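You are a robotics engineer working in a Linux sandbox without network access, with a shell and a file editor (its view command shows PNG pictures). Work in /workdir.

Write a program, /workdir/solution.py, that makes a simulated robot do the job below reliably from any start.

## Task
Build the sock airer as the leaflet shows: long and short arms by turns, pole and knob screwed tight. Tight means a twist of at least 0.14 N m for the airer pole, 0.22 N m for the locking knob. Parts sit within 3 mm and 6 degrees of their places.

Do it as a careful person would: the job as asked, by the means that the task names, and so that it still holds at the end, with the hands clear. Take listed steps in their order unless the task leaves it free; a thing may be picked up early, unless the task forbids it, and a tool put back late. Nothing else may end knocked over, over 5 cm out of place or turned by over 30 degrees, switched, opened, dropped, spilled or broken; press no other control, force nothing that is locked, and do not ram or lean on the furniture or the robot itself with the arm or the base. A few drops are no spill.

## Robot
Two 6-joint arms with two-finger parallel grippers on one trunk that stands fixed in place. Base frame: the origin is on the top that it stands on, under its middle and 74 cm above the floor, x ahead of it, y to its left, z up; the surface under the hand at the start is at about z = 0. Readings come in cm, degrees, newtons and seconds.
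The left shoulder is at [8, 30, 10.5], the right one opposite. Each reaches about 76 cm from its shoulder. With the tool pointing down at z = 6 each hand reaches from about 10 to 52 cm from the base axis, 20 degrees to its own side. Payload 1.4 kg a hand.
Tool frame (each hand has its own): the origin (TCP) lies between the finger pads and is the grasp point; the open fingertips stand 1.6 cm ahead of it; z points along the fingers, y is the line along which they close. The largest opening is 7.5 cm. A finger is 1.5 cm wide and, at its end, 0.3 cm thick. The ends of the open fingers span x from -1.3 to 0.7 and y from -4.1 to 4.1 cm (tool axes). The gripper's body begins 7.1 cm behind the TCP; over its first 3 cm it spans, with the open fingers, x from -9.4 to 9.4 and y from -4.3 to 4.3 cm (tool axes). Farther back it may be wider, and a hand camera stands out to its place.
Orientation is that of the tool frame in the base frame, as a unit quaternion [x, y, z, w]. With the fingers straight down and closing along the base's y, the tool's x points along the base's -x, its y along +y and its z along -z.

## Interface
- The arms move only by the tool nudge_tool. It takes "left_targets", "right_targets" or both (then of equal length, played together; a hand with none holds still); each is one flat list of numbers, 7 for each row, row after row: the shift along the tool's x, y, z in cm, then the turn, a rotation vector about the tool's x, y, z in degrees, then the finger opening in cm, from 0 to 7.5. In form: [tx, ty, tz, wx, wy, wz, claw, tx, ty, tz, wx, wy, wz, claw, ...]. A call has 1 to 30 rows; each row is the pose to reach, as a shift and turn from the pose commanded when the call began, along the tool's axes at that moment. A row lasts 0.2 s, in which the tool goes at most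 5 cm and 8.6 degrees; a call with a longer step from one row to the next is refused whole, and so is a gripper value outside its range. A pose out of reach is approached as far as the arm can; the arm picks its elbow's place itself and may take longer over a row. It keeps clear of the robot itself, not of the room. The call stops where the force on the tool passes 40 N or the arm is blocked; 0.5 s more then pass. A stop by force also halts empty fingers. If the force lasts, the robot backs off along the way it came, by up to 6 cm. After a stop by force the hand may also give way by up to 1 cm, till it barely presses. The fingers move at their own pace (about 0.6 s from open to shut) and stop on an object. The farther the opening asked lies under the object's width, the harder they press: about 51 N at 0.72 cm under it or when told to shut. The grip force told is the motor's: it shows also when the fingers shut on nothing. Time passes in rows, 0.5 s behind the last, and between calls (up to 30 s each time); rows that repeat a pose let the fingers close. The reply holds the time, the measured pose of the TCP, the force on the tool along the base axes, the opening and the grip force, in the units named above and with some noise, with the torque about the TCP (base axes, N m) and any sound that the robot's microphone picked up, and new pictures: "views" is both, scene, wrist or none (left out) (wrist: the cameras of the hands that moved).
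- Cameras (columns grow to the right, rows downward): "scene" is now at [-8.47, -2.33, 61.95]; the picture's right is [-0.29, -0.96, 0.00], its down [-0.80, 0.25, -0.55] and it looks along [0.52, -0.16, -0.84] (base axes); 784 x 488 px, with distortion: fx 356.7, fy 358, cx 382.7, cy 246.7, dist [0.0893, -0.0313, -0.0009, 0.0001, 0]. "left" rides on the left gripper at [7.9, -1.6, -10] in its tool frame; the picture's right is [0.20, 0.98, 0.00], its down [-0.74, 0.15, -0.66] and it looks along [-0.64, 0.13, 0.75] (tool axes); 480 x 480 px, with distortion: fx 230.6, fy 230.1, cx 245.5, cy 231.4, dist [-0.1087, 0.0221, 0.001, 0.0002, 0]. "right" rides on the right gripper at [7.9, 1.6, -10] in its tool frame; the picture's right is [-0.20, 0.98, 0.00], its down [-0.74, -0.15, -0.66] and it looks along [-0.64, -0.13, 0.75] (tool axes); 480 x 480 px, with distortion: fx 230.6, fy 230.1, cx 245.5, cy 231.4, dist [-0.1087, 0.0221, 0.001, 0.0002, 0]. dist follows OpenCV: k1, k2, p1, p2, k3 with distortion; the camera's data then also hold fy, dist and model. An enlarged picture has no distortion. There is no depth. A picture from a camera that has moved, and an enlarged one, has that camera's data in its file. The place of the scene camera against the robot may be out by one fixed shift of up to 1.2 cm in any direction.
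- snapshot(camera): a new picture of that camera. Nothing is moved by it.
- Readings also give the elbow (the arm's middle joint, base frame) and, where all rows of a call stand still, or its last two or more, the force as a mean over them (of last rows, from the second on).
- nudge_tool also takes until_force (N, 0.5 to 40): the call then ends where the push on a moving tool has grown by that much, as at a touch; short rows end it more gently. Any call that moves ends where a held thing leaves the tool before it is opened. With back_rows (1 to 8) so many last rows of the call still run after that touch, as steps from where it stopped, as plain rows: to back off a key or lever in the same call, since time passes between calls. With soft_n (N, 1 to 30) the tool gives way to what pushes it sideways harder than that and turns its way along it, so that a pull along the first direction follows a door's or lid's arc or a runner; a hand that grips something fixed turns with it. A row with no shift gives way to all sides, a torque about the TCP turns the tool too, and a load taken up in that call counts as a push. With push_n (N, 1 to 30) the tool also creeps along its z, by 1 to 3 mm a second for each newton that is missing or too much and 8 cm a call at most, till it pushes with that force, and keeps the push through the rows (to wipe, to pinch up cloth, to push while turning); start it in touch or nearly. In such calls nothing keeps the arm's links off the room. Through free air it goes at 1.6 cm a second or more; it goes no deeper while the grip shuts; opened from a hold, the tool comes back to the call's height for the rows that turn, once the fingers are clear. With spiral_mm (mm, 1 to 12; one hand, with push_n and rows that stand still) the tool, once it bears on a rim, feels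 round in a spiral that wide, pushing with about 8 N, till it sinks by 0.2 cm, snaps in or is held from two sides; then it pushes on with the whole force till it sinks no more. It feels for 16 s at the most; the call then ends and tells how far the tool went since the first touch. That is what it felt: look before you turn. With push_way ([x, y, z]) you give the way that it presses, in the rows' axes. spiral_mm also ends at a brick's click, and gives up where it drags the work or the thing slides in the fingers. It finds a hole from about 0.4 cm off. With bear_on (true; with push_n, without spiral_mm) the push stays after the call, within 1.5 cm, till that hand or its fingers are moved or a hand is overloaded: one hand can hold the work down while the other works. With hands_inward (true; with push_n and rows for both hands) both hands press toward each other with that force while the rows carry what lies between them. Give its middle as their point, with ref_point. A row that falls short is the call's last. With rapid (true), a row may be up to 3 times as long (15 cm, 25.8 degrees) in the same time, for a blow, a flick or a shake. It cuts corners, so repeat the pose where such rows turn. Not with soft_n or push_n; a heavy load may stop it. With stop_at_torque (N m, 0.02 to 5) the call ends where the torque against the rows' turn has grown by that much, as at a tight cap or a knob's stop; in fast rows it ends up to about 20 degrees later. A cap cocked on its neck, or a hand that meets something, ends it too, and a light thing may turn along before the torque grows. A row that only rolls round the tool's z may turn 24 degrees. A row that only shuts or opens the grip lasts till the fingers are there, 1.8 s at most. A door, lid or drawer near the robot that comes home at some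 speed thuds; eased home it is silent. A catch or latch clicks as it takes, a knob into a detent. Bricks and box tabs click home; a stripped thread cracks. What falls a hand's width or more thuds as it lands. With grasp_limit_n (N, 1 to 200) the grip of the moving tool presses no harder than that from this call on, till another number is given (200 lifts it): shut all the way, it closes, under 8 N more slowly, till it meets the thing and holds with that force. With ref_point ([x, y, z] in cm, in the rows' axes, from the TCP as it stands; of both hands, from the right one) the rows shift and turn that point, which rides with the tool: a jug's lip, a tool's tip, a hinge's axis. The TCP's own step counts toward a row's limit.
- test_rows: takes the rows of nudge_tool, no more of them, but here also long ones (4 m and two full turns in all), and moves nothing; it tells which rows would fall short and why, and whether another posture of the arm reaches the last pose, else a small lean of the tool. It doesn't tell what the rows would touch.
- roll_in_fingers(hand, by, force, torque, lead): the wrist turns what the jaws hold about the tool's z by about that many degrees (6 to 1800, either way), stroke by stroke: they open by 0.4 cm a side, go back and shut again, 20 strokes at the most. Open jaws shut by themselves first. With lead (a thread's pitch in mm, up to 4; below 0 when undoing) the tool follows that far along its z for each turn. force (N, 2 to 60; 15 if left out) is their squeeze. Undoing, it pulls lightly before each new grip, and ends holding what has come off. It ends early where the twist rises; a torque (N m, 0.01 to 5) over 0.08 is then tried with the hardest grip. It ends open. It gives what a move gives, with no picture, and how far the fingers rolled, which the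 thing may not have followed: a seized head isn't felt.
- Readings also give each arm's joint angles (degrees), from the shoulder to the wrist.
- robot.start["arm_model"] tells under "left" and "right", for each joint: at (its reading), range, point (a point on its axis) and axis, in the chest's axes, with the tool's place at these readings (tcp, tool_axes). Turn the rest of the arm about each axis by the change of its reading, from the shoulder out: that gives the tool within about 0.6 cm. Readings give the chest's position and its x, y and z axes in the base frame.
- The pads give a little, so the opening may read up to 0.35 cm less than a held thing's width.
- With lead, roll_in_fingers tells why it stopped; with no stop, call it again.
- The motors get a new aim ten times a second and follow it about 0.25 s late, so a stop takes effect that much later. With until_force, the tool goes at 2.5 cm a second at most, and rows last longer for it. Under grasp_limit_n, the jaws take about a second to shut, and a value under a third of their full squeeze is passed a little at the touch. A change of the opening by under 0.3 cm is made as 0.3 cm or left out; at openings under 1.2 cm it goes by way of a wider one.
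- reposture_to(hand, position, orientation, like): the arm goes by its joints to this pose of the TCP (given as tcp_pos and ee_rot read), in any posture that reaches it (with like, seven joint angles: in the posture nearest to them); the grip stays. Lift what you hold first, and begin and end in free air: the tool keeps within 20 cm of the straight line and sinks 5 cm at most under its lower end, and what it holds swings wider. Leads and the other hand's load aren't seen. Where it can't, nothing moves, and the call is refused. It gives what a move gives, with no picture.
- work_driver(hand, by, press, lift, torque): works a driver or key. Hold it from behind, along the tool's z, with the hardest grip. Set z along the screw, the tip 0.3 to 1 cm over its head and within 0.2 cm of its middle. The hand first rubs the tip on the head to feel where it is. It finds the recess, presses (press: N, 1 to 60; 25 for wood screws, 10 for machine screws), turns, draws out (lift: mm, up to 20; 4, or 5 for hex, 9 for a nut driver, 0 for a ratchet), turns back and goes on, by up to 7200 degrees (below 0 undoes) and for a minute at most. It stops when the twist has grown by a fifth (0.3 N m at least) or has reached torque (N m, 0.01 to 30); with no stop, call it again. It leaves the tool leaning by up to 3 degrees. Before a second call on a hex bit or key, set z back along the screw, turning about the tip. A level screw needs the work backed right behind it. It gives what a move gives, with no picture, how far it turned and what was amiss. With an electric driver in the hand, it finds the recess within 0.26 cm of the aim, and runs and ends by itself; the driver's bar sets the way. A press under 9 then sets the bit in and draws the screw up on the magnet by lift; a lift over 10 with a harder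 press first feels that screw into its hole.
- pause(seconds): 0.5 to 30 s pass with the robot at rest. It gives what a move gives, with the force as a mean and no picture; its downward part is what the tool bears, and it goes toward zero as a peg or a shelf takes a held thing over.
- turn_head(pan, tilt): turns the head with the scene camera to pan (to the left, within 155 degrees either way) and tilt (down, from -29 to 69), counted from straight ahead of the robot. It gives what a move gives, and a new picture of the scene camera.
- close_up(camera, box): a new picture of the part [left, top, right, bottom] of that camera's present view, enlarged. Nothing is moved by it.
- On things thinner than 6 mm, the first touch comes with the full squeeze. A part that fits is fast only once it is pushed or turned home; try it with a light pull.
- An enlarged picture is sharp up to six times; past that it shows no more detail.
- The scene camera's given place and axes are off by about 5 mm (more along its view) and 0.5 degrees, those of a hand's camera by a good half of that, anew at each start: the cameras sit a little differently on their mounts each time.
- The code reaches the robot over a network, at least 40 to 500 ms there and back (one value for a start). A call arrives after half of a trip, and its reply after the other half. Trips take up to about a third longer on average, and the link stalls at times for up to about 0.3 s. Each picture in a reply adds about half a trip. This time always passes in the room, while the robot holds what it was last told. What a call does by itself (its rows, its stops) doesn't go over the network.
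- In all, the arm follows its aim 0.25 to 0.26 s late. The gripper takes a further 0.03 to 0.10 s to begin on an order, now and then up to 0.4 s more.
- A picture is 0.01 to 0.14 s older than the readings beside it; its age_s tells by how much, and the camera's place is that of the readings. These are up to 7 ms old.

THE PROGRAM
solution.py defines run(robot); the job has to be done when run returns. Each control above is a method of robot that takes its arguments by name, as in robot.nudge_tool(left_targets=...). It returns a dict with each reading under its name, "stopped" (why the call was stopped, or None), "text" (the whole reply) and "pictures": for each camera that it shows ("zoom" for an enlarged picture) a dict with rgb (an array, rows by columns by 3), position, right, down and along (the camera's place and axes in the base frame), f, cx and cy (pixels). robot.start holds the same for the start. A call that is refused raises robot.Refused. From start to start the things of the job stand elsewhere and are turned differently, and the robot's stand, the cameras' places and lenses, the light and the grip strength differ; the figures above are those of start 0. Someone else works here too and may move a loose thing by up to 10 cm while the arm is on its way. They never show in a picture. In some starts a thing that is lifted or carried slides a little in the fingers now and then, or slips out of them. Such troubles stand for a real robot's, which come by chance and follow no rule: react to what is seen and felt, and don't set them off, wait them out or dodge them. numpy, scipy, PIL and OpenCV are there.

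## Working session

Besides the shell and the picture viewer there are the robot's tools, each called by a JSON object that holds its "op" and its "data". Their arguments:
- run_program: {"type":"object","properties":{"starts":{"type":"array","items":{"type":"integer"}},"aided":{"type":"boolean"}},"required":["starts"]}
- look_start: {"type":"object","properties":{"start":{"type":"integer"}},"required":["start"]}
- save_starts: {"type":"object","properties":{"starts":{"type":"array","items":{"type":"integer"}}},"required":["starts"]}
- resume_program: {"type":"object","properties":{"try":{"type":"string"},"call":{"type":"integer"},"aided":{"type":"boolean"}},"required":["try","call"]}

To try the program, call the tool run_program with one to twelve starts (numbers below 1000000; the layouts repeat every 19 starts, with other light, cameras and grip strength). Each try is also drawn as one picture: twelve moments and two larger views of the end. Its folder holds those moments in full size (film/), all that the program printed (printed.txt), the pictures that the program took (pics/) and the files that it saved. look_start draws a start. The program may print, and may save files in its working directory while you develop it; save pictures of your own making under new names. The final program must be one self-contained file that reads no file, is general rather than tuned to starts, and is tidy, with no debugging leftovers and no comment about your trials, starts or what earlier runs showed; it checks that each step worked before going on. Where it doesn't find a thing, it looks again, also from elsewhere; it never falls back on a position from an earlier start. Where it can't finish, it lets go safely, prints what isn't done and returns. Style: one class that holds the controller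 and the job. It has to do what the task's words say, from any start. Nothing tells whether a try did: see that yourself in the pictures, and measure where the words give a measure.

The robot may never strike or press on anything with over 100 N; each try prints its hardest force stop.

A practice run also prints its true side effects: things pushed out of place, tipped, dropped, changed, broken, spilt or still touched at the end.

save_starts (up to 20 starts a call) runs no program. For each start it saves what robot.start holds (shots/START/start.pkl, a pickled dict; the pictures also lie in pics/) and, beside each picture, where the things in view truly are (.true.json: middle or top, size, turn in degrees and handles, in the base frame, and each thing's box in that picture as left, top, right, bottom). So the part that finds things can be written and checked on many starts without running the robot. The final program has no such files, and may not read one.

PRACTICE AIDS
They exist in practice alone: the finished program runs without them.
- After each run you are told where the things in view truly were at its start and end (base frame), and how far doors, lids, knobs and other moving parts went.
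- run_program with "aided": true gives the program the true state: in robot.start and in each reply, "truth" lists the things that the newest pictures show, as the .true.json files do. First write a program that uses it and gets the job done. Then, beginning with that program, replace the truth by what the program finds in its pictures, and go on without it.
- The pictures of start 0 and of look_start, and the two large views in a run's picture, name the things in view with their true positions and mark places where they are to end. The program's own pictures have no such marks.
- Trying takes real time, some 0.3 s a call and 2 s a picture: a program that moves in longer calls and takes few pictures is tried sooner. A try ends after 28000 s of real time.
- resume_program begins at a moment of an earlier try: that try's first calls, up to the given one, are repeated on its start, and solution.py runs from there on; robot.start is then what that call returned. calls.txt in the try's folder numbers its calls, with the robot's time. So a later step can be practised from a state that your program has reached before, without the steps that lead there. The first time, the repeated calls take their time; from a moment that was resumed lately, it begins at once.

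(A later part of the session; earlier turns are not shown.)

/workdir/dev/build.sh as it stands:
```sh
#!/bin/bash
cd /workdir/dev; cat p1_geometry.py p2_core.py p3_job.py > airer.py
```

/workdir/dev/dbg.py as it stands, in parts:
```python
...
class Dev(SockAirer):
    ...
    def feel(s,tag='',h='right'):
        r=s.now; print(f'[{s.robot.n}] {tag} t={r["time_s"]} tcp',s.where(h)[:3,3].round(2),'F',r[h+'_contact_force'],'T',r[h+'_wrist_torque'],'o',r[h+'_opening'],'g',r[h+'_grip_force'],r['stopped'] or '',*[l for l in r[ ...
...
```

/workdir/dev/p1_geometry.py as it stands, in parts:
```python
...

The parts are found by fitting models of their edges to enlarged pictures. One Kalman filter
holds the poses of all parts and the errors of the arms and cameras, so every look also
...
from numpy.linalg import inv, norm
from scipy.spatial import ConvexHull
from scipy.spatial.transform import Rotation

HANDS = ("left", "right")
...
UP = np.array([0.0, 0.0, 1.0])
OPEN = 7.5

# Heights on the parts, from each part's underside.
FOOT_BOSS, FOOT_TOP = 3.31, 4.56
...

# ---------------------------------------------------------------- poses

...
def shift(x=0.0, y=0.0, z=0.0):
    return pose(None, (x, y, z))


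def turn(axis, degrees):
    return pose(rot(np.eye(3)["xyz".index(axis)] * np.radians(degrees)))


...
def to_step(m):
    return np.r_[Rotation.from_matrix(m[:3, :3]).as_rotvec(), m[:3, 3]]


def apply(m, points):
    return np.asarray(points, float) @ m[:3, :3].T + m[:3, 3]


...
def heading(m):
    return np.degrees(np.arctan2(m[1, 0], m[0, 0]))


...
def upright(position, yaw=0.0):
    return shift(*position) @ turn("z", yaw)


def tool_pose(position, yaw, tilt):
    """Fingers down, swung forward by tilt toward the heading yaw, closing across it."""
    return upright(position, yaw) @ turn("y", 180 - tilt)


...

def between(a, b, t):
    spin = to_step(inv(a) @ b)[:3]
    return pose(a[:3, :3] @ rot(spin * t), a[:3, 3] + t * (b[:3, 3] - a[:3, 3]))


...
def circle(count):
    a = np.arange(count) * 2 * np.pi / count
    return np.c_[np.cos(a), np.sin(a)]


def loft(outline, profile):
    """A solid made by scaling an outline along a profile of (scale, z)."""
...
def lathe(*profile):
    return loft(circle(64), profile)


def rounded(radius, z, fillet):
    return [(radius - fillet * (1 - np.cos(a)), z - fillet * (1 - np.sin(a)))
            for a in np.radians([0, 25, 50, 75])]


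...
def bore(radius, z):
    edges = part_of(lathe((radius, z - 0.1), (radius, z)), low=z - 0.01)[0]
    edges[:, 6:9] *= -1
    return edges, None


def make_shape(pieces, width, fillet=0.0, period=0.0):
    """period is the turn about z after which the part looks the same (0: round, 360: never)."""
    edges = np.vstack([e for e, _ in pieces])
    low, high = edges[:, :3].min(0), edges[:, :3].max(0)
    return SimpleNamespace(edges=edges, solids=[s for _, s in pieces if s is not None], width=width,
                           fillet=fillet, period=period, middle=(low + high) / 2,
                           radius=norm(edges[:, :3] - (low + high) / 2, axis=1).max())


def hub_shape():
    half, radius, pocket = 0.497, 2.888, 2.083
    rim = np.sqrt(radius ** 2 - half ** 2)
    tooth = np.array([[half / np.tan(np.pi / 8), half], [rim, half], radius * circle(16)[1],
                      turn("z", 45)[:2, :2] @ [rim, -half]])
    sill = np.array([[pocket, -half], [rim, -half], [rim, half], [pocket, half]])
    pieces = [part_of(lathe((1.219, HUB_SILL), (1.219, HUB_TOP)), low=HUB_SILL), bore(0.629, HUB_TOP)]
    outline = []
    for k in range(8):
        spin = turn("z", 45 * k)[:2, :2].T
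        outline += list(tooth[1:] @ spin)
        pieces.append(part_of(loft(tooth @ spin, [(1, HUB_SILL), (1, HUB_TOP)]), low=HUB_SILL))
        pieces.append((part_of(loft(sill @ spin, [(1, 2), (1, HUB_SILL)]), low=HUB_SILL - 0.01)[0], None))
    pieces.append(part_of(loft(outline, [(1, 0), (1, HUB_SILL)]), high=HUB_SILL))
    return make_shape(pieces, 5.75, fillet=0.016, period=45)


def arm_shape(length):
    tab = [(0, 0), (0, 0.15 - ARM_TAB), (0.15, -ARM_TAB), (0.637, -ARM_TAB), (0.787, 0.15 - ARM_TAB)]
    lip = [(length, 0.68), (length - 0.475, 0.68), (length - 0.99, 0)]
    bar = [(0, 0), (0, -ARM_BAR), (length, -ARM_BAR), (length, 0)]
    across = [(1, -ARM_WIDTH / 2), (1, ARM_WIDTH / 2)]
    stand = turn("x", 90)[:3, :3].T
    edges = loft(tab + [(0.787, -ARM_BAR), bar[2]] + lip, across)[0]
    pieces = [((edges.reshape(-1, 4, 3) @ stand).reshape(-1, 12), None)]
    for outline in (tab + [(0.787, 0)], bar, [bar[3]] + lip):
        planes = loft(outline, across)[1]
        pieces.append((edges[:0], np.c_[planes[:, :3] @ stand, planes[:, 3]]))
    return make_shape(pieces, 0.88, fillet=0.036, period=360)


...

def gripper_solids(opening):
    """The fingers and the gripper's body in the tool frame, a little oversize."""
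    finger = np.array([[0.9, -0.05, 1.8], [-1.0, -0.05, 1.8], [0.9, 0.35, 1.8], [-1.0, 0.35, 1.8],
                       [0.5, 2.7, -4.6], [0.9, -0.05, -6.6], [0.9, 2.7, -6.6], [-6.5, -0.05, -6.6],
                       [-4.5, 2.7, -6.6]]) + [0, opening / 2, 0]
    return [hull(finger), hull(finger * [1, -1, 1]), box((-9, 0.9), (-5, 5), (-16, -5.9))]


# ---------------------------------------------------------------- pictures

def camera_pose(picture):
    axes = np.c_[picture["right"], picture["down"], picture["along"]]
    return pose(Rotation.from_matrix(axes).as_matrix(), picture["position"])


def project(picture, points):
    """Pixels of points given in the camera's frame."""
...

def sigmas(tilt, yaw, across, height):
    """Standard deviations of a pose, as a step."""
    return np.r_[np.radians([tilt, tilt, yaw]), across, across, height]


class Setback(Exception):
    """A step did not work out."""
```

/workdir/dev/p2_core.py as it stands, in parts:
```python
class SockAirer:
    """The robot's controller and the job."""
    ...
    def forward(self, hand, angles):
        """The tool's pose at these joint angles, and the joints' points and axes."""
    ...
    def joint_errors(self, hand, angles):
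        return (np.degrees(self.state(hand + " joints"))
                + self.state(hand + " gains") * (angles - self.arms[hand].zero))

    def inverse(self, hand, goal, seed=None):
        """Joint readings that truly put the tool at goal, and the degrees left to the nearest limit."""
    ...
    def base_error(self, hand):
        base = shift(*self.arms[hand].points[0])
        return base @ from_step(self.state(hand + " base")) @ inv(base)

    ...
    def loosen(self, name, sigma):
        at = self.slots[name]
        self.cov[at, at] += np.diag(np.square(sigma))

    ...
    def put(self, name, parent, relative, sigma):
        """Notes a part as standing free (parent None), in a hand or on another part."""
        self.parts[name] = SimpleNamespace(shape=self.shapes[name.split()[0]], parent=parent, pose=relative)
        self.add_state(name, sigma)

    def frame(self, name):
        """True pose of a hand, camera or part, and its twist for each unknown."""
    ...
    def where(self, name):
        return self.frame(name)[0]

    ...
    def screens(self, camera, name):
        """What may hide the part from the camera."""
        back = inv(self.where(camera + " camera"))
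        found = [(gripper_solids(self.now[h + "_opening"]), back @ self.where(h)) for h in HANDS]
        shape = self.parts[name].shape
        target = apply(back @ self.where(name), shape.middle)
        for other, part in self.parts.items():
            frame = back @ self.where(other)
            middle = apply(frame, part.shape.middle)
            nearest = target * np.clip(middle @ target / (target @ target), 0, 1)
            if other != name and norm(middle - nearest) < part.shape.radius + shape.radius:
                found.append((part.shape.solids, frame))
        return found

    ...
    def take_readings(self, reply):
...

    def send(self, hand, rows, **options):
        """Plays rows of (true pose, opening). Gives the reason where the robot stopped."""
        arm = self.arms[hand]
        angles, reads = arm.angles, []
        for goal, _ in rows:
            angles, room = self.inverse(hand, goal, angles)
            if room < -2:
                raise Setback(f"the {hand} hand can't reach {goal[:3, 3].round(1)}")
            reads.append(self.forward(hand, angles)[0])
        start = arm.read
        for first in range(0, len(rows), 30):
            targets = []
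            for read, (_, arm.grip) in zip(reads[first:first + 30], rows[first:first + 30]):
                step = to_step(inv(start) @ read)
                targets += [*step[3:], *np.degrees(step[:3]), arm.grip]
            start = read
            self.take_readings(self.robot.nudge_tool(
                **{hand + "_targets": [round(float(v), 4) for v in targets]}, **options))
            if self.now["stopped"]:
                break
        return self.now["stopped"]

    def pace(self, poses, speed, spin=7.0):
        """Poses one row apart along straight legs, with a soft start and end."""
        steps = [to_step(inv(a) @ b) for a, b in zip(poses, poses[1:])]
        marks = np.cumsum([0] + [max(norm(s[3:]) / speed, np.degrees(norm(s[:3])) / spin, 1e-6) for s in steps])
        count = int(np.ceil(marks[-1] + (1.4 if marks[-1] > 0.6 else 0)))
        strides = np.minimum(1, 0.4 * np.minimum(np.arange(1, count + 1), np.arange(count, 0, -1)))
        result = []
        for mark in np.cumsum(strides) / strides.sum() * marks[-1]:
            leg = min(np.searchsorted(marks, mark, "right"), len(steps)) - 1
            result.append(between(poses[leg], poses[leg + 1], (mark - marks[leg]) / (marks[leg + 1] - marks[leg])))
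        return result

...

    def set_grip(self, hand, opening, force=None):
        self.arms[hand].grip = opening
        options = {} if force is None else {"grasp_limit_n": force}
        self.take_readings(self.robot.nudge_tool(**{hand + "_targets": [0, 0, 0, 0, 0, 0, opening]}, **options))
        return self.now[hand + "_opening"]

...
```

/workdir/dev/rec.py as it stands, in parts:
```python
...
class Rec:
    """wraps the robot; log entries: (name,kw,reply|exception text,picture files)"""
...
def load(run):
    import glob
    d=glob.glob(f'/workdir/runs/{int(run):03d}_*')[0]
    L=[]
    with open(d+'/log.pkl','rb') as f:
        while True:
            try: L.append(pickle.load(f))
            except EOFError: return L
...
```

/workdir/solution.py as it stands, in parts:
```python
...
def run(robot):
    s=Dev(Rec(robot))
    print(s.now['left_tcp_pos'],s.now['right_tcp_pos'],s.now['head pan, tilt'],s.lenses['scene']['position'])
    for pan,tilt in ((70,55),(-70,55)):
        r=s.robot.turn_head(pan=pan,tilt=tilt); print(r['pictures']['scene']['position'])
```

```bash
cd /workdir/dev; cp p1_geometry.py p1_old.py; cp p2_core.py p2_old.py; python3 - <<'EOF'
s=open('p1_geometry.py').read()
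s=s.replace('''from scipy.spatial import ConvexHull
from scipy.spatial.transform import Rotation
''','''from scipy.spatial import ConvexHull, cKDTree
from scipy.spatial.distance import cdist
from scipy.spatial.transform import Rotation
''')
a=s.index('# Heights on the parts'); b=s.index('# ---------------------------------------------------------------- poses')
s=s[:a]+'''# The bench (x and y) within its walls, and spheres (x, y, z, radius) round the head's post.
BENCH = np.array([[0.0, -80.0], [70.0, 46.0]])
POST = np.vstack([[0, 0, 0, 5.5], np.linspace([0, 0, 4, 3.5], [-16, 0, 56, 3.5], 12), [-12, 0, 62, 9]])

# Heights on the parts, from each part's underside.
FOOT_BOSS, FOOT_TOP = 3.4, 4.56
POLE_SHOULDER, POLE_NECK, POLE_TOP = 13.0, 17.64, 18.84
HUB_SILL, HUB_TOP = 2.15, 3.14
COVER_FLANGE, COVER_TOP = 0.31, 1.22
KNOB_TOP = 3.1
# An arm's origin is the top of its root end; x runs along it.
ARM_BAR, ARM_TAB, ARM_WIDTH = 1.185, 3.08, 0.862
ARM_LENGTH = {"long": 14.185, "short": 10.75}
ARM_ROOT = 1.26
RACK_TOP = 4.2


'''+s[b:]
s=s.replace('''def between(a, b, t):''','''def arc(start, axis, degrees, rise=0.0):
    """Poses that take start round the z axis of the frame axis."""
    count = int(abs(degrees) // 6) + 1
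    return [axis @ upright((0, 0, rise * t), degrees * t) @ inv(axis) @ start
            for t in np.arange(1, count + 1) / count]


def between(a, b, t):''')
a=s.index('def make_shape('); b=s.index('def hub_shape')
s=s[:a]+'''def make_shape(pieces, colour, fillet=0.0, period=0):
    """period is the turn about z after which the part looks the same (0: round, 360: never).
    cloud holds points near the surface, and core a few inside."""
    edges = np.vstack([e for e, _ in pieces])
    solids = [s for _, s in pieces if s is not None]
    low, high = edges[:, :3].min(0), edges[:, :3].max(0)
    grid = np.stack(np.meshgrid(*map(np.linspace, low + 0.1, high - 0.1, (2 + (high - low) / 0.45).astype(int))), -1)
    grid = np.random.default_rng(0).permutation(grid.reshape(-1, 3))
    depth = np.min([(grid @ planes[:, :3].T + planes[:, 3]).max(1) for planes in solids], 0)
    return SimpleNamespace(edges=edges, solids=solids, colour=colour, fillet=fillet, period=period,
                           cloud=grid[np.abs(depth + 0.15) < 0.3], core=grid[depth < 0][:48],
                           middle=(low + high) / 2, radius=norm(edges[:, :3] - (low + high) / 2, axis=1).max())


def prism(outline, width):
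    """An outline in x and z, drawn out along y."""
    edges, planes = loft(outline, [(1, -width / 2), (1, width / 2)])
    stand = turn("x", 90)[:3, :3].T
    return (edges.reshape(-1, 4, 3) @ stand).reshape(-1, 12), np.c_[planes[:, :3] @ stand, planes[:, 3]]


def slab(x, z, width):
    return prism([(x[0], z[0]), (x[1], z[0]), (x[1], z[1]), (x[0], z[1])], width)


'''+s[b:]
s=s.replace('make_shape(pieces, 5.75, fillet=0.016, period=45)','make_shape(pieces, "dark", fillet=0.016, period=45)')
a=s.index('def arm_shape('); b=s.index('def gripper_solids')
s=s[:a]+'''def arm_shape(length, colour):
    tab = [(0, 0), (0, 0.15 - ARM_TAB), (0.15, -ARM_TAB), (0.637, -ARM_TAB), (0.787, 0.15 - ARM_TAB)]
    lip = [(length, 0.68), (length - 0.475, 0.68), (length - 0.99, 0)]
    bar = [(0, 0), (0, -ARM_BAR), (length, -ARM_BAR), (length, 0)]
    edges = prism(tab + [(0.787, -ARM_BAR), bar[2]] + lip, ARM_WIDTH)[0]
    solids = [(edges[:0], prism(outline, ARM_WIDTH)[1]) for outline in (tab + [(0.787, 0)], bar, [bar[3]] + lip)]
    return make_shape([(edges, None), *solids], colour, fillet=0.036, period=360)


def make_shapes():
    lobes = circle(48) * (1 - 0.0325 * (1 - np.cos(np.arange(48) * np.pi / 3)))[:, None]
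    return {
        "foot": make_shape([
            lathe((8.217, 0), (8.497, 0.28), *rounded(8.497, 1.325, 0.3), (1.59, 2.36)),
            lathe((1.59, 2.36), *rounded(1.59, FOOT_BOSS, 0.15)),
            lathe((0.392, FOOT_BOSS), (0.392, FOOT_TOP - 0.127), (0.265, FOOT_TOP))], "white"),
        "pole": make_shape([
            lathe((1.254, 0), *rounded(1.254, POLE_SHOULDER, 0.11)),
            lathe((0.6, POLE_SHOULDER), (0.6, POLE_NECK - 0.12), (0.48, POLE_NECK)),
            lathe((0.278, POLE_NECK), (0.278, POLE_TOP - 0.1), (0.18, POLE_TOP))], "white"),
        "cover": make_shape([
            lathe((2.888, 0), (2.888, COVER_FLANGE)),
            lathe((1.494, COVER_FLANGE), (1.494, COVER_TOP)), bore(0.629, COVER_TOP)], "white", fillet=0.018),
        "knob": make_shape([
            lathe((1.088, 0), (1.088, 1.564)),
            loft(lobes, [(1.762, 1.564), *rounded(1.762, 2.815, 0.273), (0.8, 3.055), (0.1, KNOB_TOP)])],
            "blue", period=45),
        "hub": hub_shape(),
        "long": arm_shape(ARM_LENGTH["long"], "blue"),
        "short": arm_shape(ARM_LENGTH["short"], "white"),
        "rack": make_shape([slab((0.7, 10.4), (0, 1), 19.2), slab((2.3, 3.0), (1, 3.1), 17.2),
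                            slab((8.8, 9.5), (1, 3.1), 17.2)], "wood", period=360),
        "leaflet": make_shape([prism([(0, 0.3), (0.5, 0), (15.6, 26.2), (15.1, 26.5)], 42),
                               (np.zeros((0, 12)), slab((0.5, 19.3), (0, 0.3), 42)[1])], "white", period=360),
    }


'''+s[b:]
s=s.replace('''# ---------------------------------------------------------------- pictures
''','''def gripper_spheres(opening, camera):
    """Spheres round the fingers (the first 20), the gripper's body and its camera, in the tool frame."""
    finger = np.array([[0.4, 0.15, 1.3, 0.3], [-0.5, 0.15, 1.3, 0.3], [0.2, 0.3, 0.2, 0.5], [-1.0, 0.3, 0.1, 0.5],
                       [0, 0.6, -1.3, 0.8], [-1.7, 0.6, -1.4, 0.8], [-0.4, 1.0, -3.2, 1.2], [-2.7, 1.0, -3.4, 1.2],
                       [-0.7, 1.2, -5.2, 1.5], [-3.8, 1.2, -5.4, 1.5]]) + [0, opening / 2, 0, 0]
    body = [[x, y, -8.3, 2.0] for x in (-7.3, -4.3, -1.0) for y in (-3.2, 0, 3.2)]
    stalk = np.linspace([*camera + [0.3, 0, -0.5], 1.9], [1.0, 0, -12.5, 1.3], 4)
    return np.vstack([finger, finger * [1, -1, 1, 1], body, stalk, [-4.4, 0, -12.3, 3.2], [-4.4, 0, -16.6, 3.3]])


# ---------------------------------------------------------------- pictures
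''')
s=s.replace('''def sigmas(''','''def colour_maps(rgb):
    """How much each pixel looks like wood and like each colour of the parts."""
    smooth = cv2.GaussianBlur(rgb.astype(np.float32), (0, 0), 0.6)
    warmth = (smooth[..., 0] - smooth[..., 2]) / (smooth[..., 0] + smooth[..., 2] + 10)
    brown = warmth > min(0.25, np.percentile(warmth, 90))
    warmth += 0.4 - np.median(warmth[brown])
    light = np.clip((smooth.mean(2) / np.median(smooth.mean(2)[brown]) - 0.9) / 0.3, 0, 1)
    wood, blue = np.clip((warmth - 0.14) / 0.1, 0, 1), np.clip((-warmth - 0.15) / 0.15, 0, 1)
    grey = 1 - wood - blue
    return {"wood": wood, "blue": blue, "white": grey * light, "dark": grey * (1 - light)}


def sample(image, pixels):
    at = np.round(pixels).astype(int)
    clipped = np.clip(at, 0, np.array(image.shape[::-1]) - 1)
    return image[clipped[..., 1], clipped[..., 0]] * (at == clipped).all(-1)


def likeness(picture, own, wood, points):
    """For sets of points in the camera's frame: how well each covers a patch of the colour own."""
    pixels = project(picture, points)
    ways = circle(12)
    corners = np.take_along_axis(pixels, (pixels @ ways.T).argmax(1)[..., None], 1)
    pad = ways * (1 + picture["f"] * 0.7 / points[:, :1, 2:])
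    ring = np.hstack([corners + pad, (corners + pad + np.roll(corners + pad, 1, 1)) / 2])
    return sample(own, pixels).mean(1) + sample(0.3 * wood - 0.7 * own, ring).mean(1) - 0.3


def sigmas(''')
open('p1_geometry.py','w').write(s)
EOF
python3 - <<'EOF'
s=open('/workdir/dev/p2_core.py').read()
a=s.index('    def send(self'); b=s.index('    def pace(')
s=s[:a]+'''    def play(self, hand, postures, grip=None, **options):
        """Takes the arm through these joint readings, a row each. Gives the reason where it was stopped."""
        arm = self.arms[hand]
        arm.grip = arm.grip if grip is None else grip
        start, reads = arm.read, [self.forward(hand, angles)[0] for angles in postures]
        for first in range(0, len(reads), 30):
            steps = [to_step(inv(start) @ read) for read in reads[first:first + 30]]
            targets = [round(float(v), 4) for step in steps for v in (*step[3:], *np.degrees(step[:3]), arm.grip)]
            start = reads[first + len(steps) - 1]
            self.take_readings(self.robot.nudge_tool(**{hand + "_targets": targets}, **options))
            if self.now["stopped"]:
                break
        return self.now["stopped"]

'''+s[b:]
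a=s.index('    def pace('); b=s.index('    def set_grip(')
s=s[:a]+'''    @staticmethod
    def pace(poses, speed, spin):
        """Places along a path (in counts of its legs) that lie a row apart, with a soft start and end."""
        steps = [to_step(inv(a) @ b) for a, b in zip(poses, poses[1:])]
        marks = np.cumsum([0] + [max(norm(s[3:]) / speed, np.degrees(norm(s[:3])) / spin, 1e-6) for s in steps])
        count = int(np.ceil(marks[-1] + (1.4 if marks[-1] > 0.6 else 0)))
        strides = np.minimum(1, 0.4 * np.minimum(np.arange(1, count + 1), np.arange(count, 0, -1)))
        return np.interp(np.cumsum(strides) / strides.sum() * marks[-1], marks, np.arange(len(poses)))

    def move(self, hand, *goals, speed=2.0, spin=7.5, **options):
        """Takes the tool straight through true poses; speed and spin are for a row."""
        poses, postures = [self.where(hand), *goals], [self.arms[hand].angles]
        for place in self.pace(poses, speed, spin):
            leg = min(int(place), len(goals) - 1)
            angles, room = self.inverse(hand, between(poses[leg], poses[leg + 1], place - leg), postures[-1])
            if room < -2:
                raise Setback(f"the {hand} hand can't reach that far")
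            postures.append(angles)
        return self.play(hand, postures[1:], **options)

    def held(self, hand):
        return next((name for name, part in self.parts.items() if part.parent == hand), None)

    def body(self, hand, angles, opening):
        """Spheres round the gripper and what it holds, and then round the arm down to its base."""
        tool, points, _ = self.forward(hand, angles + self.joint_errors(hand, angles))
        near = gripper_spheres(opening, self.arms[hand].mount[:3, 3])
        if self.held(hand):
            part = self.parts[self.held(hand)]
            near = np.vstack([near, np.c_[apply(part.pose, part.shape.cloud[:60]), np.full(60, 0.3)]])
        spheres = np.vstack([np.c_[apply(tool, near[:, :3]), near[:, 3]], [*points[4], 3.2],
                             np.linspace([*points[3], 4.2], [*points[2], 4.6], 6),
                             np.linspace([*points[2], 3.6], [*points[1], 3.4], 8), [*points[0], 4.5]])
        return np.c_[apply(self.base_error(hand), spheres[:, :3]), spheres[:, 3]]

    def gauge(self, hand, ignore=()):
        """A function of a posture: the gaps from its spheres to all things, and to the bench."""
        clouds = [apply(self.where(name), part.shape.cloud) for name, part in self.parts.items()
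                  if name not in ignore and part.parent not in HANDS]
        things = cKDTree(np.vstack([[0, 0, 0], *clouds]), balanced_tree=False)
        other = HANDS[hand == "left"]
        robot = np.vstack([self.body(other, self.arms[other].angles, self.arms[other].grip), POST])

        def gaps(angles, opening):
            spheres = self.body(hand, angles, opening)
            at = spheres[:, :3]
            near = np.min([things.query(at, distance_upper_bound=10)[0], (BENCH[1] - at[:, :2]).min(1),
                           (cdist(at, robot[:, :3]) - robot[:, 3]).min(1)], 0)
            near[:-16] = np.minimum(near[:-16], (cdist(at[:-16], at[-9:]) - spheres[-9:, 3]).min(1))
            return np.array([near, at[:, 2]]) - spheres[:, 3]
        return gaps

    def route(self, hand, end, opening):
        """Joint readings along a smooth way to end that comes no nearer to things than its ends are."""
        start, gaps, limits = self.arms[hand].angles, self.gauge(hand), self.arms[hand].limits
        ends = np.minimum(gaps(start, opening), gaps(end, opening))
        rng = np.random.default_rng(0)
        t = np.linspace(0, 1, 41)[:, None]
        line = start + t * (end - start)
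        bumps = np.hstack([np.sin(np.pi * t) ** 0.7, np.sin(2 * np.pi * t)])
        order = rng.permutation(np.arange(1, 40))
        for margin in (2.5, 1.0):
            need = np.minimum(ends - 0.25, margin)
            for size in np.linspace(0, 1, 700) ** 0.8:
                bends = size * (rng.normal(size=(2, 6)) * [12, 14, 18, 22, 12, 12] + [[0, -8, -14, 0, 0, 0], [0] * 6])
                path = line + bumps @ (bends * [[1], [0.6]])
                free = np.minimum(path - limits[:, 0], limits[:, 1] - path)
                if (free >= np.minimum(free[[0, -1]].min(0), 3)).all() and all(
                        (gaps(path[k], opening) >= need).all() for k in order):
                    return path
        raise Setback(f"there is no clear way for the {hand} hand")

    def travel(self, hand, goal, grip=None):
        """Takes the tool to a true pose round whatever is in the way."""
        end, room = self.inverse(hand, goal)
        if room < 0:
            raise Setback(f"the {hand} hand can't reach that far")
        if grip is not None and abs(grip - self.arms[hand].grip) > 0.3:
            self.set_grip(hand, grip)
        path = self.route(hand, end, self.now[hand + "_opening"])
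        places = self.pace([self.forward(hand, angles)[0] for angles in path], 3.2, 7.0)
        if self.play(hand, np.transpose([np.interp(places, np.arange(len(path)), joint) for joint in path.T])):
            raise Setback(f"the {hand} arm was stopped on its way")

'''+s[b:]
open('/workdir/dev/p2_core.py','w').write(s)
EOF
cat > /workdir/dev/p3_job.py <<'EOF'
    # ------------------------------------------------------------ finding things

    def park(self, hand):
        """Takes an arm out of the way and out of the scene camera's view."""
        position, yaw = {"left": ((33, 33, 19), 5), "right": ((-1, -69, 17), -100)}[hand]
        goal = tool_pose(position, yaw, 20)
        if norm(self.where(hand)[:3, 3] - position) > 3:
            self.travel(hand, goal)

    def view(self, pan=-16, tilt=55):
        """A whole picture from the scene camera."""
        if norm(np.subtract(self.now["head pan, tilt"], (pan, tilt))) > 1:
            self.take_readings(self.robot.turn_head(pan=pan, tilt=tilt))
            self.loosen("scene", sigmas(0.3, 0.3, 0.3, 0.3))
            self.lenses["scene"] = self.now["pictures"]["scene"]
        else:
            self.lenses["scene"] = self.robot.snapshot(camera="scene")["pictures"]["scene"]
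        return self.lenses["scene"]

    def covered(self, camera, picture):
        """Which pixels show the robot or a part whose place is known."""
        mask = np.zeros(picture["rgb"].shape[:2], np.uint8)
        back = inv(self.where(camera + " camera"))
        spheres = np.vstack([self.body(h, self.arms[h].angles, self.now[h + "_opening"]) for h in HANDS] + [POST])
        clouds = [(spheres[:, :3], spheres[:, 3])]
        clouds += [(apply(self.where(name), part.shape.cloud), 0.45) for name, part in self.parts.items()
                   if part.shape.colour != "wood"]
        for points, radii in clouds:
            local = apply(back, points)
            sizes = picture["f"] * radii / np.maximum(local[:, 2], 1)
            ahead = local[:, 2] > 4 + radii
            for pixel, size in zip(project(picture, local[ahead]).astype(int).tolist(), sizes[ahead]):
                cv2.circle(mask, pixel, int(size + 1), 1, -1)
        return mask > 0

    def sightings(self, kind, rests, camera, picture):
        """Poses, the likeliest first, at which the picture's colours suggest a part of this kind."""
        shape, maps, covered = self.shapes[kind], colour_maps(picture["rgb"]), self.covered(camera, picture)
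        own, wood = np.where(covered, 0, maps[shape.colour]), np.where(covered, 0.7, maps["wood"])
        near = cv2.dilate(own, np.ones((5, 5)))
        back = inv(self.where(camera + " camera"))
        pitch = 1.0 if shape.radius > 8 else 0.4
        grid = np.stack(np.meshgrid(*map(np.arange, *BENCH, (pitch, pitch)), [0.0]), -1).reshape(-1, 3)
        found = []
        for rest, yaws in rests:
            middle = apply(rest, shape.core).mean(0)
            places = grid[sample(near, project(picture, apply(back, grid + UP * middle[2]))) > 0.6]
            for yaw in yaws if len(places) else ():
                lie = turn("z", yaw) @ shift(*-middle[:2]) @ rest
                scores = likeness(picture, own, wood, apply(back, places[:, None] + apply(lie, shape.core)))
                for _ in range(4):
                    best = scores.argmax()
                    found.append((scores[best], shift(*places[best]) @ lie))
                    scores[norm(places - places[best], axis=1) < 3] = -1
        return sorted((f for f in found if f[0] > 0.25), key=lambda f: -f[0])

EOF
cd /workdir; bash dev/build.sh; cat > /tmp/det.py <<'EOF'
import sys,pickle,json,glob,time; sys.path.insert(0,'/workdir/dev')
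from dbg import *
shapes=None
for k in range(19):
    st=pickle.load(open(f'/workdir/shots/{k}/start.pkl','rb'))
    T=json.load(open(glob.glob(f'/workdir/shots/{k}/pics/*scene.true.json')[0]))['things']
    class R: start=st
    t0=time.time(); s=SockAirer(R); t1=time.time(); pic=st['pictures']['scene']; out=[]
    im=pic['rgb'][:,:,::-1].copy()
    for kind,rests,n in [('leaflet',[(shift(),range(-30,31,4))],1),('foot',[(shift(),[0])],1),('pole',[(shift(z=.5),[0])],1),('hub',[(shift(),[0])],1),('cover',[(shift(),[0])],1),('long',[(shift(z=4.2),range(0,360,6))],4),('short',[(shift(z=4.2),range(0,360,6))],4),('knob',[(shift(z=.5),[0])],1)]:
        for j in range(n):
            f=s.sightings(kind,rests,'scene',pic)
            if not f: out.append(f'{kind}:none'); continue
            sc,m=f[0]; c=apply(m,s.shapes[kind].middle)
            tr=[t['centre'] for t in T if (kind in t['name'] and not(kind=='hub' and 'cover' in t['name']))]
            e=min([norm(c[:2]-np.array(t[:2])) for t in tr]+[99])
            nxt=[g[0] for g in f if norm(apply(g[1],s.shapes[kind].middle)-c)>3][:1]
            out.append(f'{kind[:3]}:{sc:.2f}/{(nxt+[0])[0]:.2f} e{e:.1f}'+(f' y{heading(m):.0f}' if len(rests[0][1])>1 else ''))
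            s.put(f'{kind} {j}',None,m,sigmas(0,0,1,0))
            for a in project(pic,apply(inv(camera_pose(pic))@m,s.shapes[kind].core)): cv2.circle(im,(int(a[0]),int(a[1])),1,(0,0,255),-1)
    cv2.imwrite(f'pics/det{k}.png',im)
    print(k,f'{t1-t0:.1f}s {time.time()-t1:.1f}s',' | '.join(out))
EOF
python3 /tmp/det.py
```

```text
0 0.1s 6.1s lea:0.52/0.48 e99.0 y26 | foo:0.59/0.58 e0.8 | pol:0.65/0.53 e93.6 | hub:0.82/0.75 e1.2 | cov:0.86/0.64 e0.9 | lon:0.68/0.61 e1.0 y0 | lon:0.61/0.57 e0.8 y180 | lon:0.57/0.57 e0.7 y0 | lon:0.57/0.45 e1.0 y0 | sho:0.78/0.75 e25.6 y-90 | sho:0.75/0.75 e48.4 y-78 | sho:0.79/0.79 e45.9 y-84 | sho:0.75/0.75 e43.4 y-12 | kno:0.80/0.00 e0.1
1 0.1s 2.4s lea:0.32/0.31 e28.9 y6 | foot:none | pol:0.50/0.43 e93.3 | hub:0.75/0.72 e1.6 | cov:0.61/0.53 e1.9 | lon:0.63/0.61 e1.3 y180 | lon:0.61/0.50 e1.7 y180 | lon:0.50/0.42 e1.7 y180 | lon:0.42/0.35 e1.3 y180 | sho:0.73/0.68 e83.6 y-132 | sho:0.68/0.57 e2.0 y0 | sho:0.57/0.54 e85.8 y-132 | sho:0.54/0.49 e2.4 y-6 | knob:none
2 0.1s 3.1s lea:0.41/0.40 e99.0 y-14 | foo:0.61/0.54 e0.3 | pol:0.50/0.50 e33.5 | hub:0.74/0.69 e1.4 | cov:0.84/0.62 e1.0 | lon:0.72/0.67 e0.5 y0 | lon:0.67/0.62 e0.5 y0 | lon:0.62/0.62 e0.5 y0 | lon:0.62/0.45 e0.5 y0 | sho:0.76/0.74 e18.0 y-66 | sho:0.74/0.70 e0.4 y0 | sho:0.70/0.62 e0.4 y0 | sho:0.62/0.62 e75.9 y-132 | kno:0.73/0.00 e0.8
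3 0.1s 6.6s lea:0.52/0.45 e99.0 y26 | foo:0.58/0.53 e5.2 | pol:0.62/0.51 e62.7 | hub:0.74/0.57 e1.4 | cov:0.85/0.72 e1.2 | lon:0.72/0.71 e1.1 y0 | lon:0.71/0.63 e1.1 y0 | lon:0.63/0.56 e1.1 y0 | lon:0.56/0.42 e0.5 y180 | sho:0.83/0.83 e17.7 y12 | sho:0.83/0.80 e27.4 y144 | sho:0.79/0.75 e29.4 y-72 | sho:0.75/0.74 e0.8 y0 | kno:0.75/0.00 e0.8
4 0.1s 6.9s lea:0.50/0.46 e99.0 y26 | foo:0.56/0.54 e3.7 | pol:0.51/0.50 e46.0 | hub:0.76/0.67 e35.2 | cov:0.83/0.62 e0.4 | lon:0.74/0.67 e0.7 y0 | lon:0.67/0.62 e1.0 y0 | lon:0.62/0.60 e0.5 y0 | lon:0.60/0.46 e0.5 y0 | sho:0.81/0.79 e18.0 y6 | sho:0.79/0.79 e26.9 y-90 | sho:0.78/0.78 e42.5 y-108 | sho:0.78/0.77 e1.3 y0 | kno:0.73/0.00 e1.4
5 0.1s 2.8s lea:0.43/0.43 e2.8 y-14 | foo:0.53/0.50 e0.3 | pol:0.75/0.41 e61.7 | hub:0.69/0.69 e0.6 | cov:0.65/0.50 e51.7 | lon:0.76/0.74 e0.8 y0 | lon:0.74/0.67 e1.2 y0 | lon:0.67/0.65 e0.8 y0 | lon:0.65/0.46 e1.7 y180 | sho:0.71/0.70 e11.4 y-30 | sho:0.79/0.70 e11.1 y-30 | sho:0.70/0.69 e0.7 y0 | sho:0.69/0.60 e0.7 y0 | knob:none
6 0.1s 7.0s lea:0.38/0.38 e99.0 y26 | foo:0.60/0.59 e40.0 | pol:0.65/0.65 e41.2 | hub:0.83/0.70 e88.2 | cov:0.82/0.63 e0.7 | lon:0.70/0.68 e0.5 y0 | lon:0.68/0.66 e0.4 y0 | lon:0.66/0.60 e0.4 y0 | lon:0.60/0.41 e0.4 y0 | sho:0.82/0.78 e48.7 y60 | sho:0.78/0.77 e23.0 y-96 | sho:0.79/0.77 e24.7 y108 | sho:0.77/0.73 e26.9 y54 | kno:0.73/0.00 e0.4
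7 0.1s 2.5s lea:0.30/0.30 e99.0 y6 | foot:none | pol:0.40/0.38 e93.9 | hub:0.70/0.70 e46.6 | cov:0.84/0.48 e0.4 | lon:0.61/0.61 e0.5 y180 | lon:0.61/0.58 e0.8 y0 | lon:0.58/0.40 e0.5 y180 | lon:0.40/0.32 e1.1 y180 | sho:0.78/0.60 e82.4 y36 | sho:0.60/0.59 e1.2 y0 | sho:0.59/0.52 e86.4 y24 | sho:0.52/0.48 e83.8 y36 | knob:none
8 0.1s 4.9s lea:0.36/0.32 e99.0 y22 | foo:0.57/0.51 e3.7 | pol:0.53/0.45 e60.9 | hub:0.72/0.53 e0.1 | cov:0.90/0.73 e0.9 | lon:0.60/0.54 e1.0 y0 | lon:0.54/0.47 e1.2 y0 | lon:0.47/0.41 e0.7 y0 | lon:0.41/0.31 e1.1 y180 | sho:0.83/0.77 e29.2 y-84 | sho:0.77/0.71 e57.4 y-150 | sho:0.72/0.71 e53.4 y-6 | sho:0.71/0.68 e17.8 y0 | kno:0.64/0.00 e0.8
9 0.1s 3.0s lea:0.49/0.46 e4.9 y-10 | foo:0.58/0.50 e3.8 | pol:0.46/0.44 e22.1 | hub:0.67/0.61 e94.1 | cov:0.81/0.61 e0.1 | lon:0.72/0.63 e0.1 y0 | lon:0.63/0.63 e0.1 y0 | lon:0.63/0.55 e0.1 y0 | lon:0.55/0.41 e0.4 y0 | sho:0.78/0.77 e2.1 y0 | sho:0.77/0.75 e17.1 y6 | sho:0.85/0.75 e25.4 y-90 | sho:0.75/0.70 e3.7 y138 | knob:none
10 0.1s 2.8s lea:0.35/0.33 e99.0 y-26 | foo:0.60/0.49 e4.4 | pol:0.43/0.42 e56.1 | hub:0.82/0.75 e0.3 | cov:0.53/0.49 e71.6 | lon:0.66/0.65 e0.7 y0 | lon:0.65/0.62 e0.7 y0 | lon:0.62/0.51 e0.4 y0 | lon:0.51/0.39 e0.4 y0 | sho:0.70/0.69 e0.9 y0 | sho:0.69/0.66 e76.6 y-138 | sho:0.66/0.62 e0.9 y0 | sho:0.62/0.59 e41.6 y132 | kno:0.62/0.00 e0.2
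11 0.1s 3.5s lea:0.47/0.44 e99.0 y-26 | foo:0.59/0.52 e0.3 | pol:0.66/0.44 e93.6 | hub:0.78/0.70 e82.0 | cov:0.90/0.61 e0.8 | lon:0.68/0.67 e1.0 y0 | lon:0.67/0.58 e1.0 y0 | lon:0.58/0.55 e1.0 y180 | lon:0.55/0.41 e0.8 y0 | sho:0.77/0.74 e50.4 y-120 | sho:0.74/0.66 e0.9 y0 | sho:0.66/0.63 e1.2 y0 | sho:0.63/0.61 e83.7 y42 | kno:0.75/0.00 e1.0
12 0.1s 4.0s lea:0.43/0.38 e1.7 y10 | foo:0.58/0.56 e3.0 | pol:0.54/0.46 e97.2 | hub:0.82/0.65 e1.2 | cov:0.83/0.62 e0.4 | lon:0.66/0.65 e0.8 y0 | lon:0.65/0.60 e0.8 y0 | lon:0.60/0.56 e0.8 y0 | lon:0.56/0.39 e0.4 y0 | sho:0.73/0.72 e88.8 y36 | sho:0.72/0.68 e12.2 y138 | sho:0.80/0.68 e3.6 y138 | sho:0.68/0.67 e20.4 y-132 | kno:0.80/0.00 e0.1
13 0.1s 3.2s lea:0.39/0.34 e99.0 y-10 | foo:0.58/0.52 e3.7 | pol:0.52/0.43 e2.9 | hub:0.82/0.54 e92.6 | cov:0.87/0.58 e0.8 | lon:0.73/0.72 e0.7 y0 | lon:0.72/0.70 e0.7 y0 | lon:0.70/0.65 e0.7 y0 | lon:0.65/0.43 e1.0 y0 | sho:0.79/0.74 e1.3 y0 | sho:0.74/0.74 e18.5 y12 | sho:0.71/0.64 e1.3 y0 | sho:0.64/0.64 e77.7 y-144 | knob:none
14 0.1s 5.3s lea:0.54/0.37 e99.0 y30 | foo:0.61/0.55 e0.3 | pol:0.53/0.50 e47.1 | hub:0.72/0.71 e1.2 | cov:0.82/0.59 e1.2 | lon:0.65/0.64 e1.0 y0 | lon:0.64/0.58 e1.0 y0 | lon:0.58/0.58 e1.1 y180 | lon:0.58/0.36 e0.8 y180 | sho:0.73/0.72 e40.9 y-108 | sho:0.72/0.70 e25.9 y-84 | sho:0.70/0.69 e0.8 y0 | sho:0.69/0.68 e51.5 y54 | kno:0.81/0.00 e0.5
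15 0.1s 4.1s lea:0.46/0.45 e3.1 y-26 | foo:0.50/0.49 e1.1 | pol:0.63/0.47 e27.1 | hub:0.65/0.60 e40.3 | cov:0.88/0.53 e0.3 | lon:0.70/0.69 e0.4 y0 | lon:0.69/0.67 e0.4 y0 | lon:0.67/0.60 e0.4 y0 | lon:0.60/0.40 e0.4 y0 | sho:0.79/0.74 e49.8 y-96 | sho:0.82/0.74 e52.9 y-114 | sho:0.74/0.74 e1.0 y0 | sho:0.74/0.73 e13.0 y132 | kno:0.84/0.00 e0.4
16 0.1s 4.5s lea:0.42/0.41 e1.7 y22 | foo:0.58/0.56 e3.8 | pol:0.48/0.43 e25.9 | hub:0.75/0.60 e1.1 | cov:0.86/0.70 e0.5 | lon:0.55/0.52 e0.4 y0 | lon:0.52/0.44 e0.5 y0 | lon:0.44/0.39 e0.5 y0 | lon:0.39/0.32 e0.5 y180 | sho:0.72/0.70 e17.5 y12 | sho:0.70/0.69 e7.3 y132 | sho:0.79/0.67 e16.9 y138 | sho:0.67/0.64 e25.5 y90 | kno:0.78/0.00 e1.0
17 0.1s 2.9s lea:0.38/0.38 e2.4 y-30 | foo:0.68/0.51 e1.6 | pol:0.64/0.39 e65.9 | hub:0.68/0.61 e1.0 | cov:0.49/0.47 e52.4 | lon:0.61/0.59 e1.1 y0 | lon:0.59/0.55 e0.4 y180 | lon:0.55/0.49 e0.4 y180 | lon:0.49/0.36 e0.8 y0 | sho:0.65/0.62 e57.2 y180 | sho:0.65/0.62 e55.6 y180 | sho:0.64/0.62 e50.9 y-132 | sho:0.62/0.62 e1.7 y174 | knob:none
18 0.1s 5.1s lea:0.47/0.46 e99.0 y30 | foo:0.55/0.55 e3.7 | pol:0.47/0.44 e58.1 | hub:0.74/0.72 e1.1 | cov:0.85/0.63 e0.8 | lon:0.73/0.72 e0.9 y0 | lon:0.72/0.63 e0.9 y0 | lon:0.63/0.60 e0.5 y0 | lon:0.60/0.42 e1.9 y180 | sho:0.83/0.76 e18.1 y12 | sho:0.76/0.75 e48.0 y-144 | sho:0.75/0.74 e29.7 y-90 | sho:0.74/0.72 e53.6 y78 | kno:0.78/0.00 e0.4
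```

```bash
cd /workdir; python3 - <<'EOF'
s=open('dev/p1_geometry.py').read()
s=s.replace('''    cloud holds points near the surface, and core a few inside."""''','''    cloud holds points near the surface; sketch has CORE points inside and then the outermost ones."""''')
s=s.replace('''    grid = np.random.default_rng(0).permutation(grid.reshape(-1, 3))
''','''    rng = np.random.default_rng(0)
    grid = rng.permutation(grid.reshape(-1, 3))
    outermost = edges[np.unique((edges[:, :3] / (high - low) @ rng.normal(size=(3, 70))).argmax(0)), :3]
''')
s=s.replace('''core=grid[depth < 0][:48],''','''
                           sketch=np.vstack([grid[depth < 0][:CORE], outermost]),''').replace(', \n',',\n')
s=s.replace('OPEN = 7.5\n','OPEN = 7.5\nCORE = 48\n')
s=s.replace('"""For sets of points in the camera\'s frame:','"""For sketches in the camera\'s frame:')
s=s.replace('picture["f"] * 0.7 /','picture["f"] * 0.4 /').replace('return sample(own, pixels).mean(1)','return sample(own, pixels[:, :CORE]).mean(1)')
open('dev/p1_geometry.py','w').write(s)
s=open('dev/p3_job.py').read()
s=s.replace('apply(rest, shape.core).mean(0)','apply(rest, shape.sketch[:CORE]).mean(0)').replace('apply(lie, shape.core)','apply(lie, shape.sketch)')
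open('dev/p3_job.py','w').write(s)
EOF
bash dev/build.sh; sed -i 's/\.core)/.sketch)/' /tmp/det.py
cat > solution.py <<'EOF'
import sys; sys.path.insert(0,'/workdir/dev')
from dbg import *
def run(robot):
    s=Dev(Rec(robot))
    s.park('left'); s.park('right'); s.feel()
    s.view(); s.view(-45,55); s.view(15,60)
EOF
```

```text
(no output)
```

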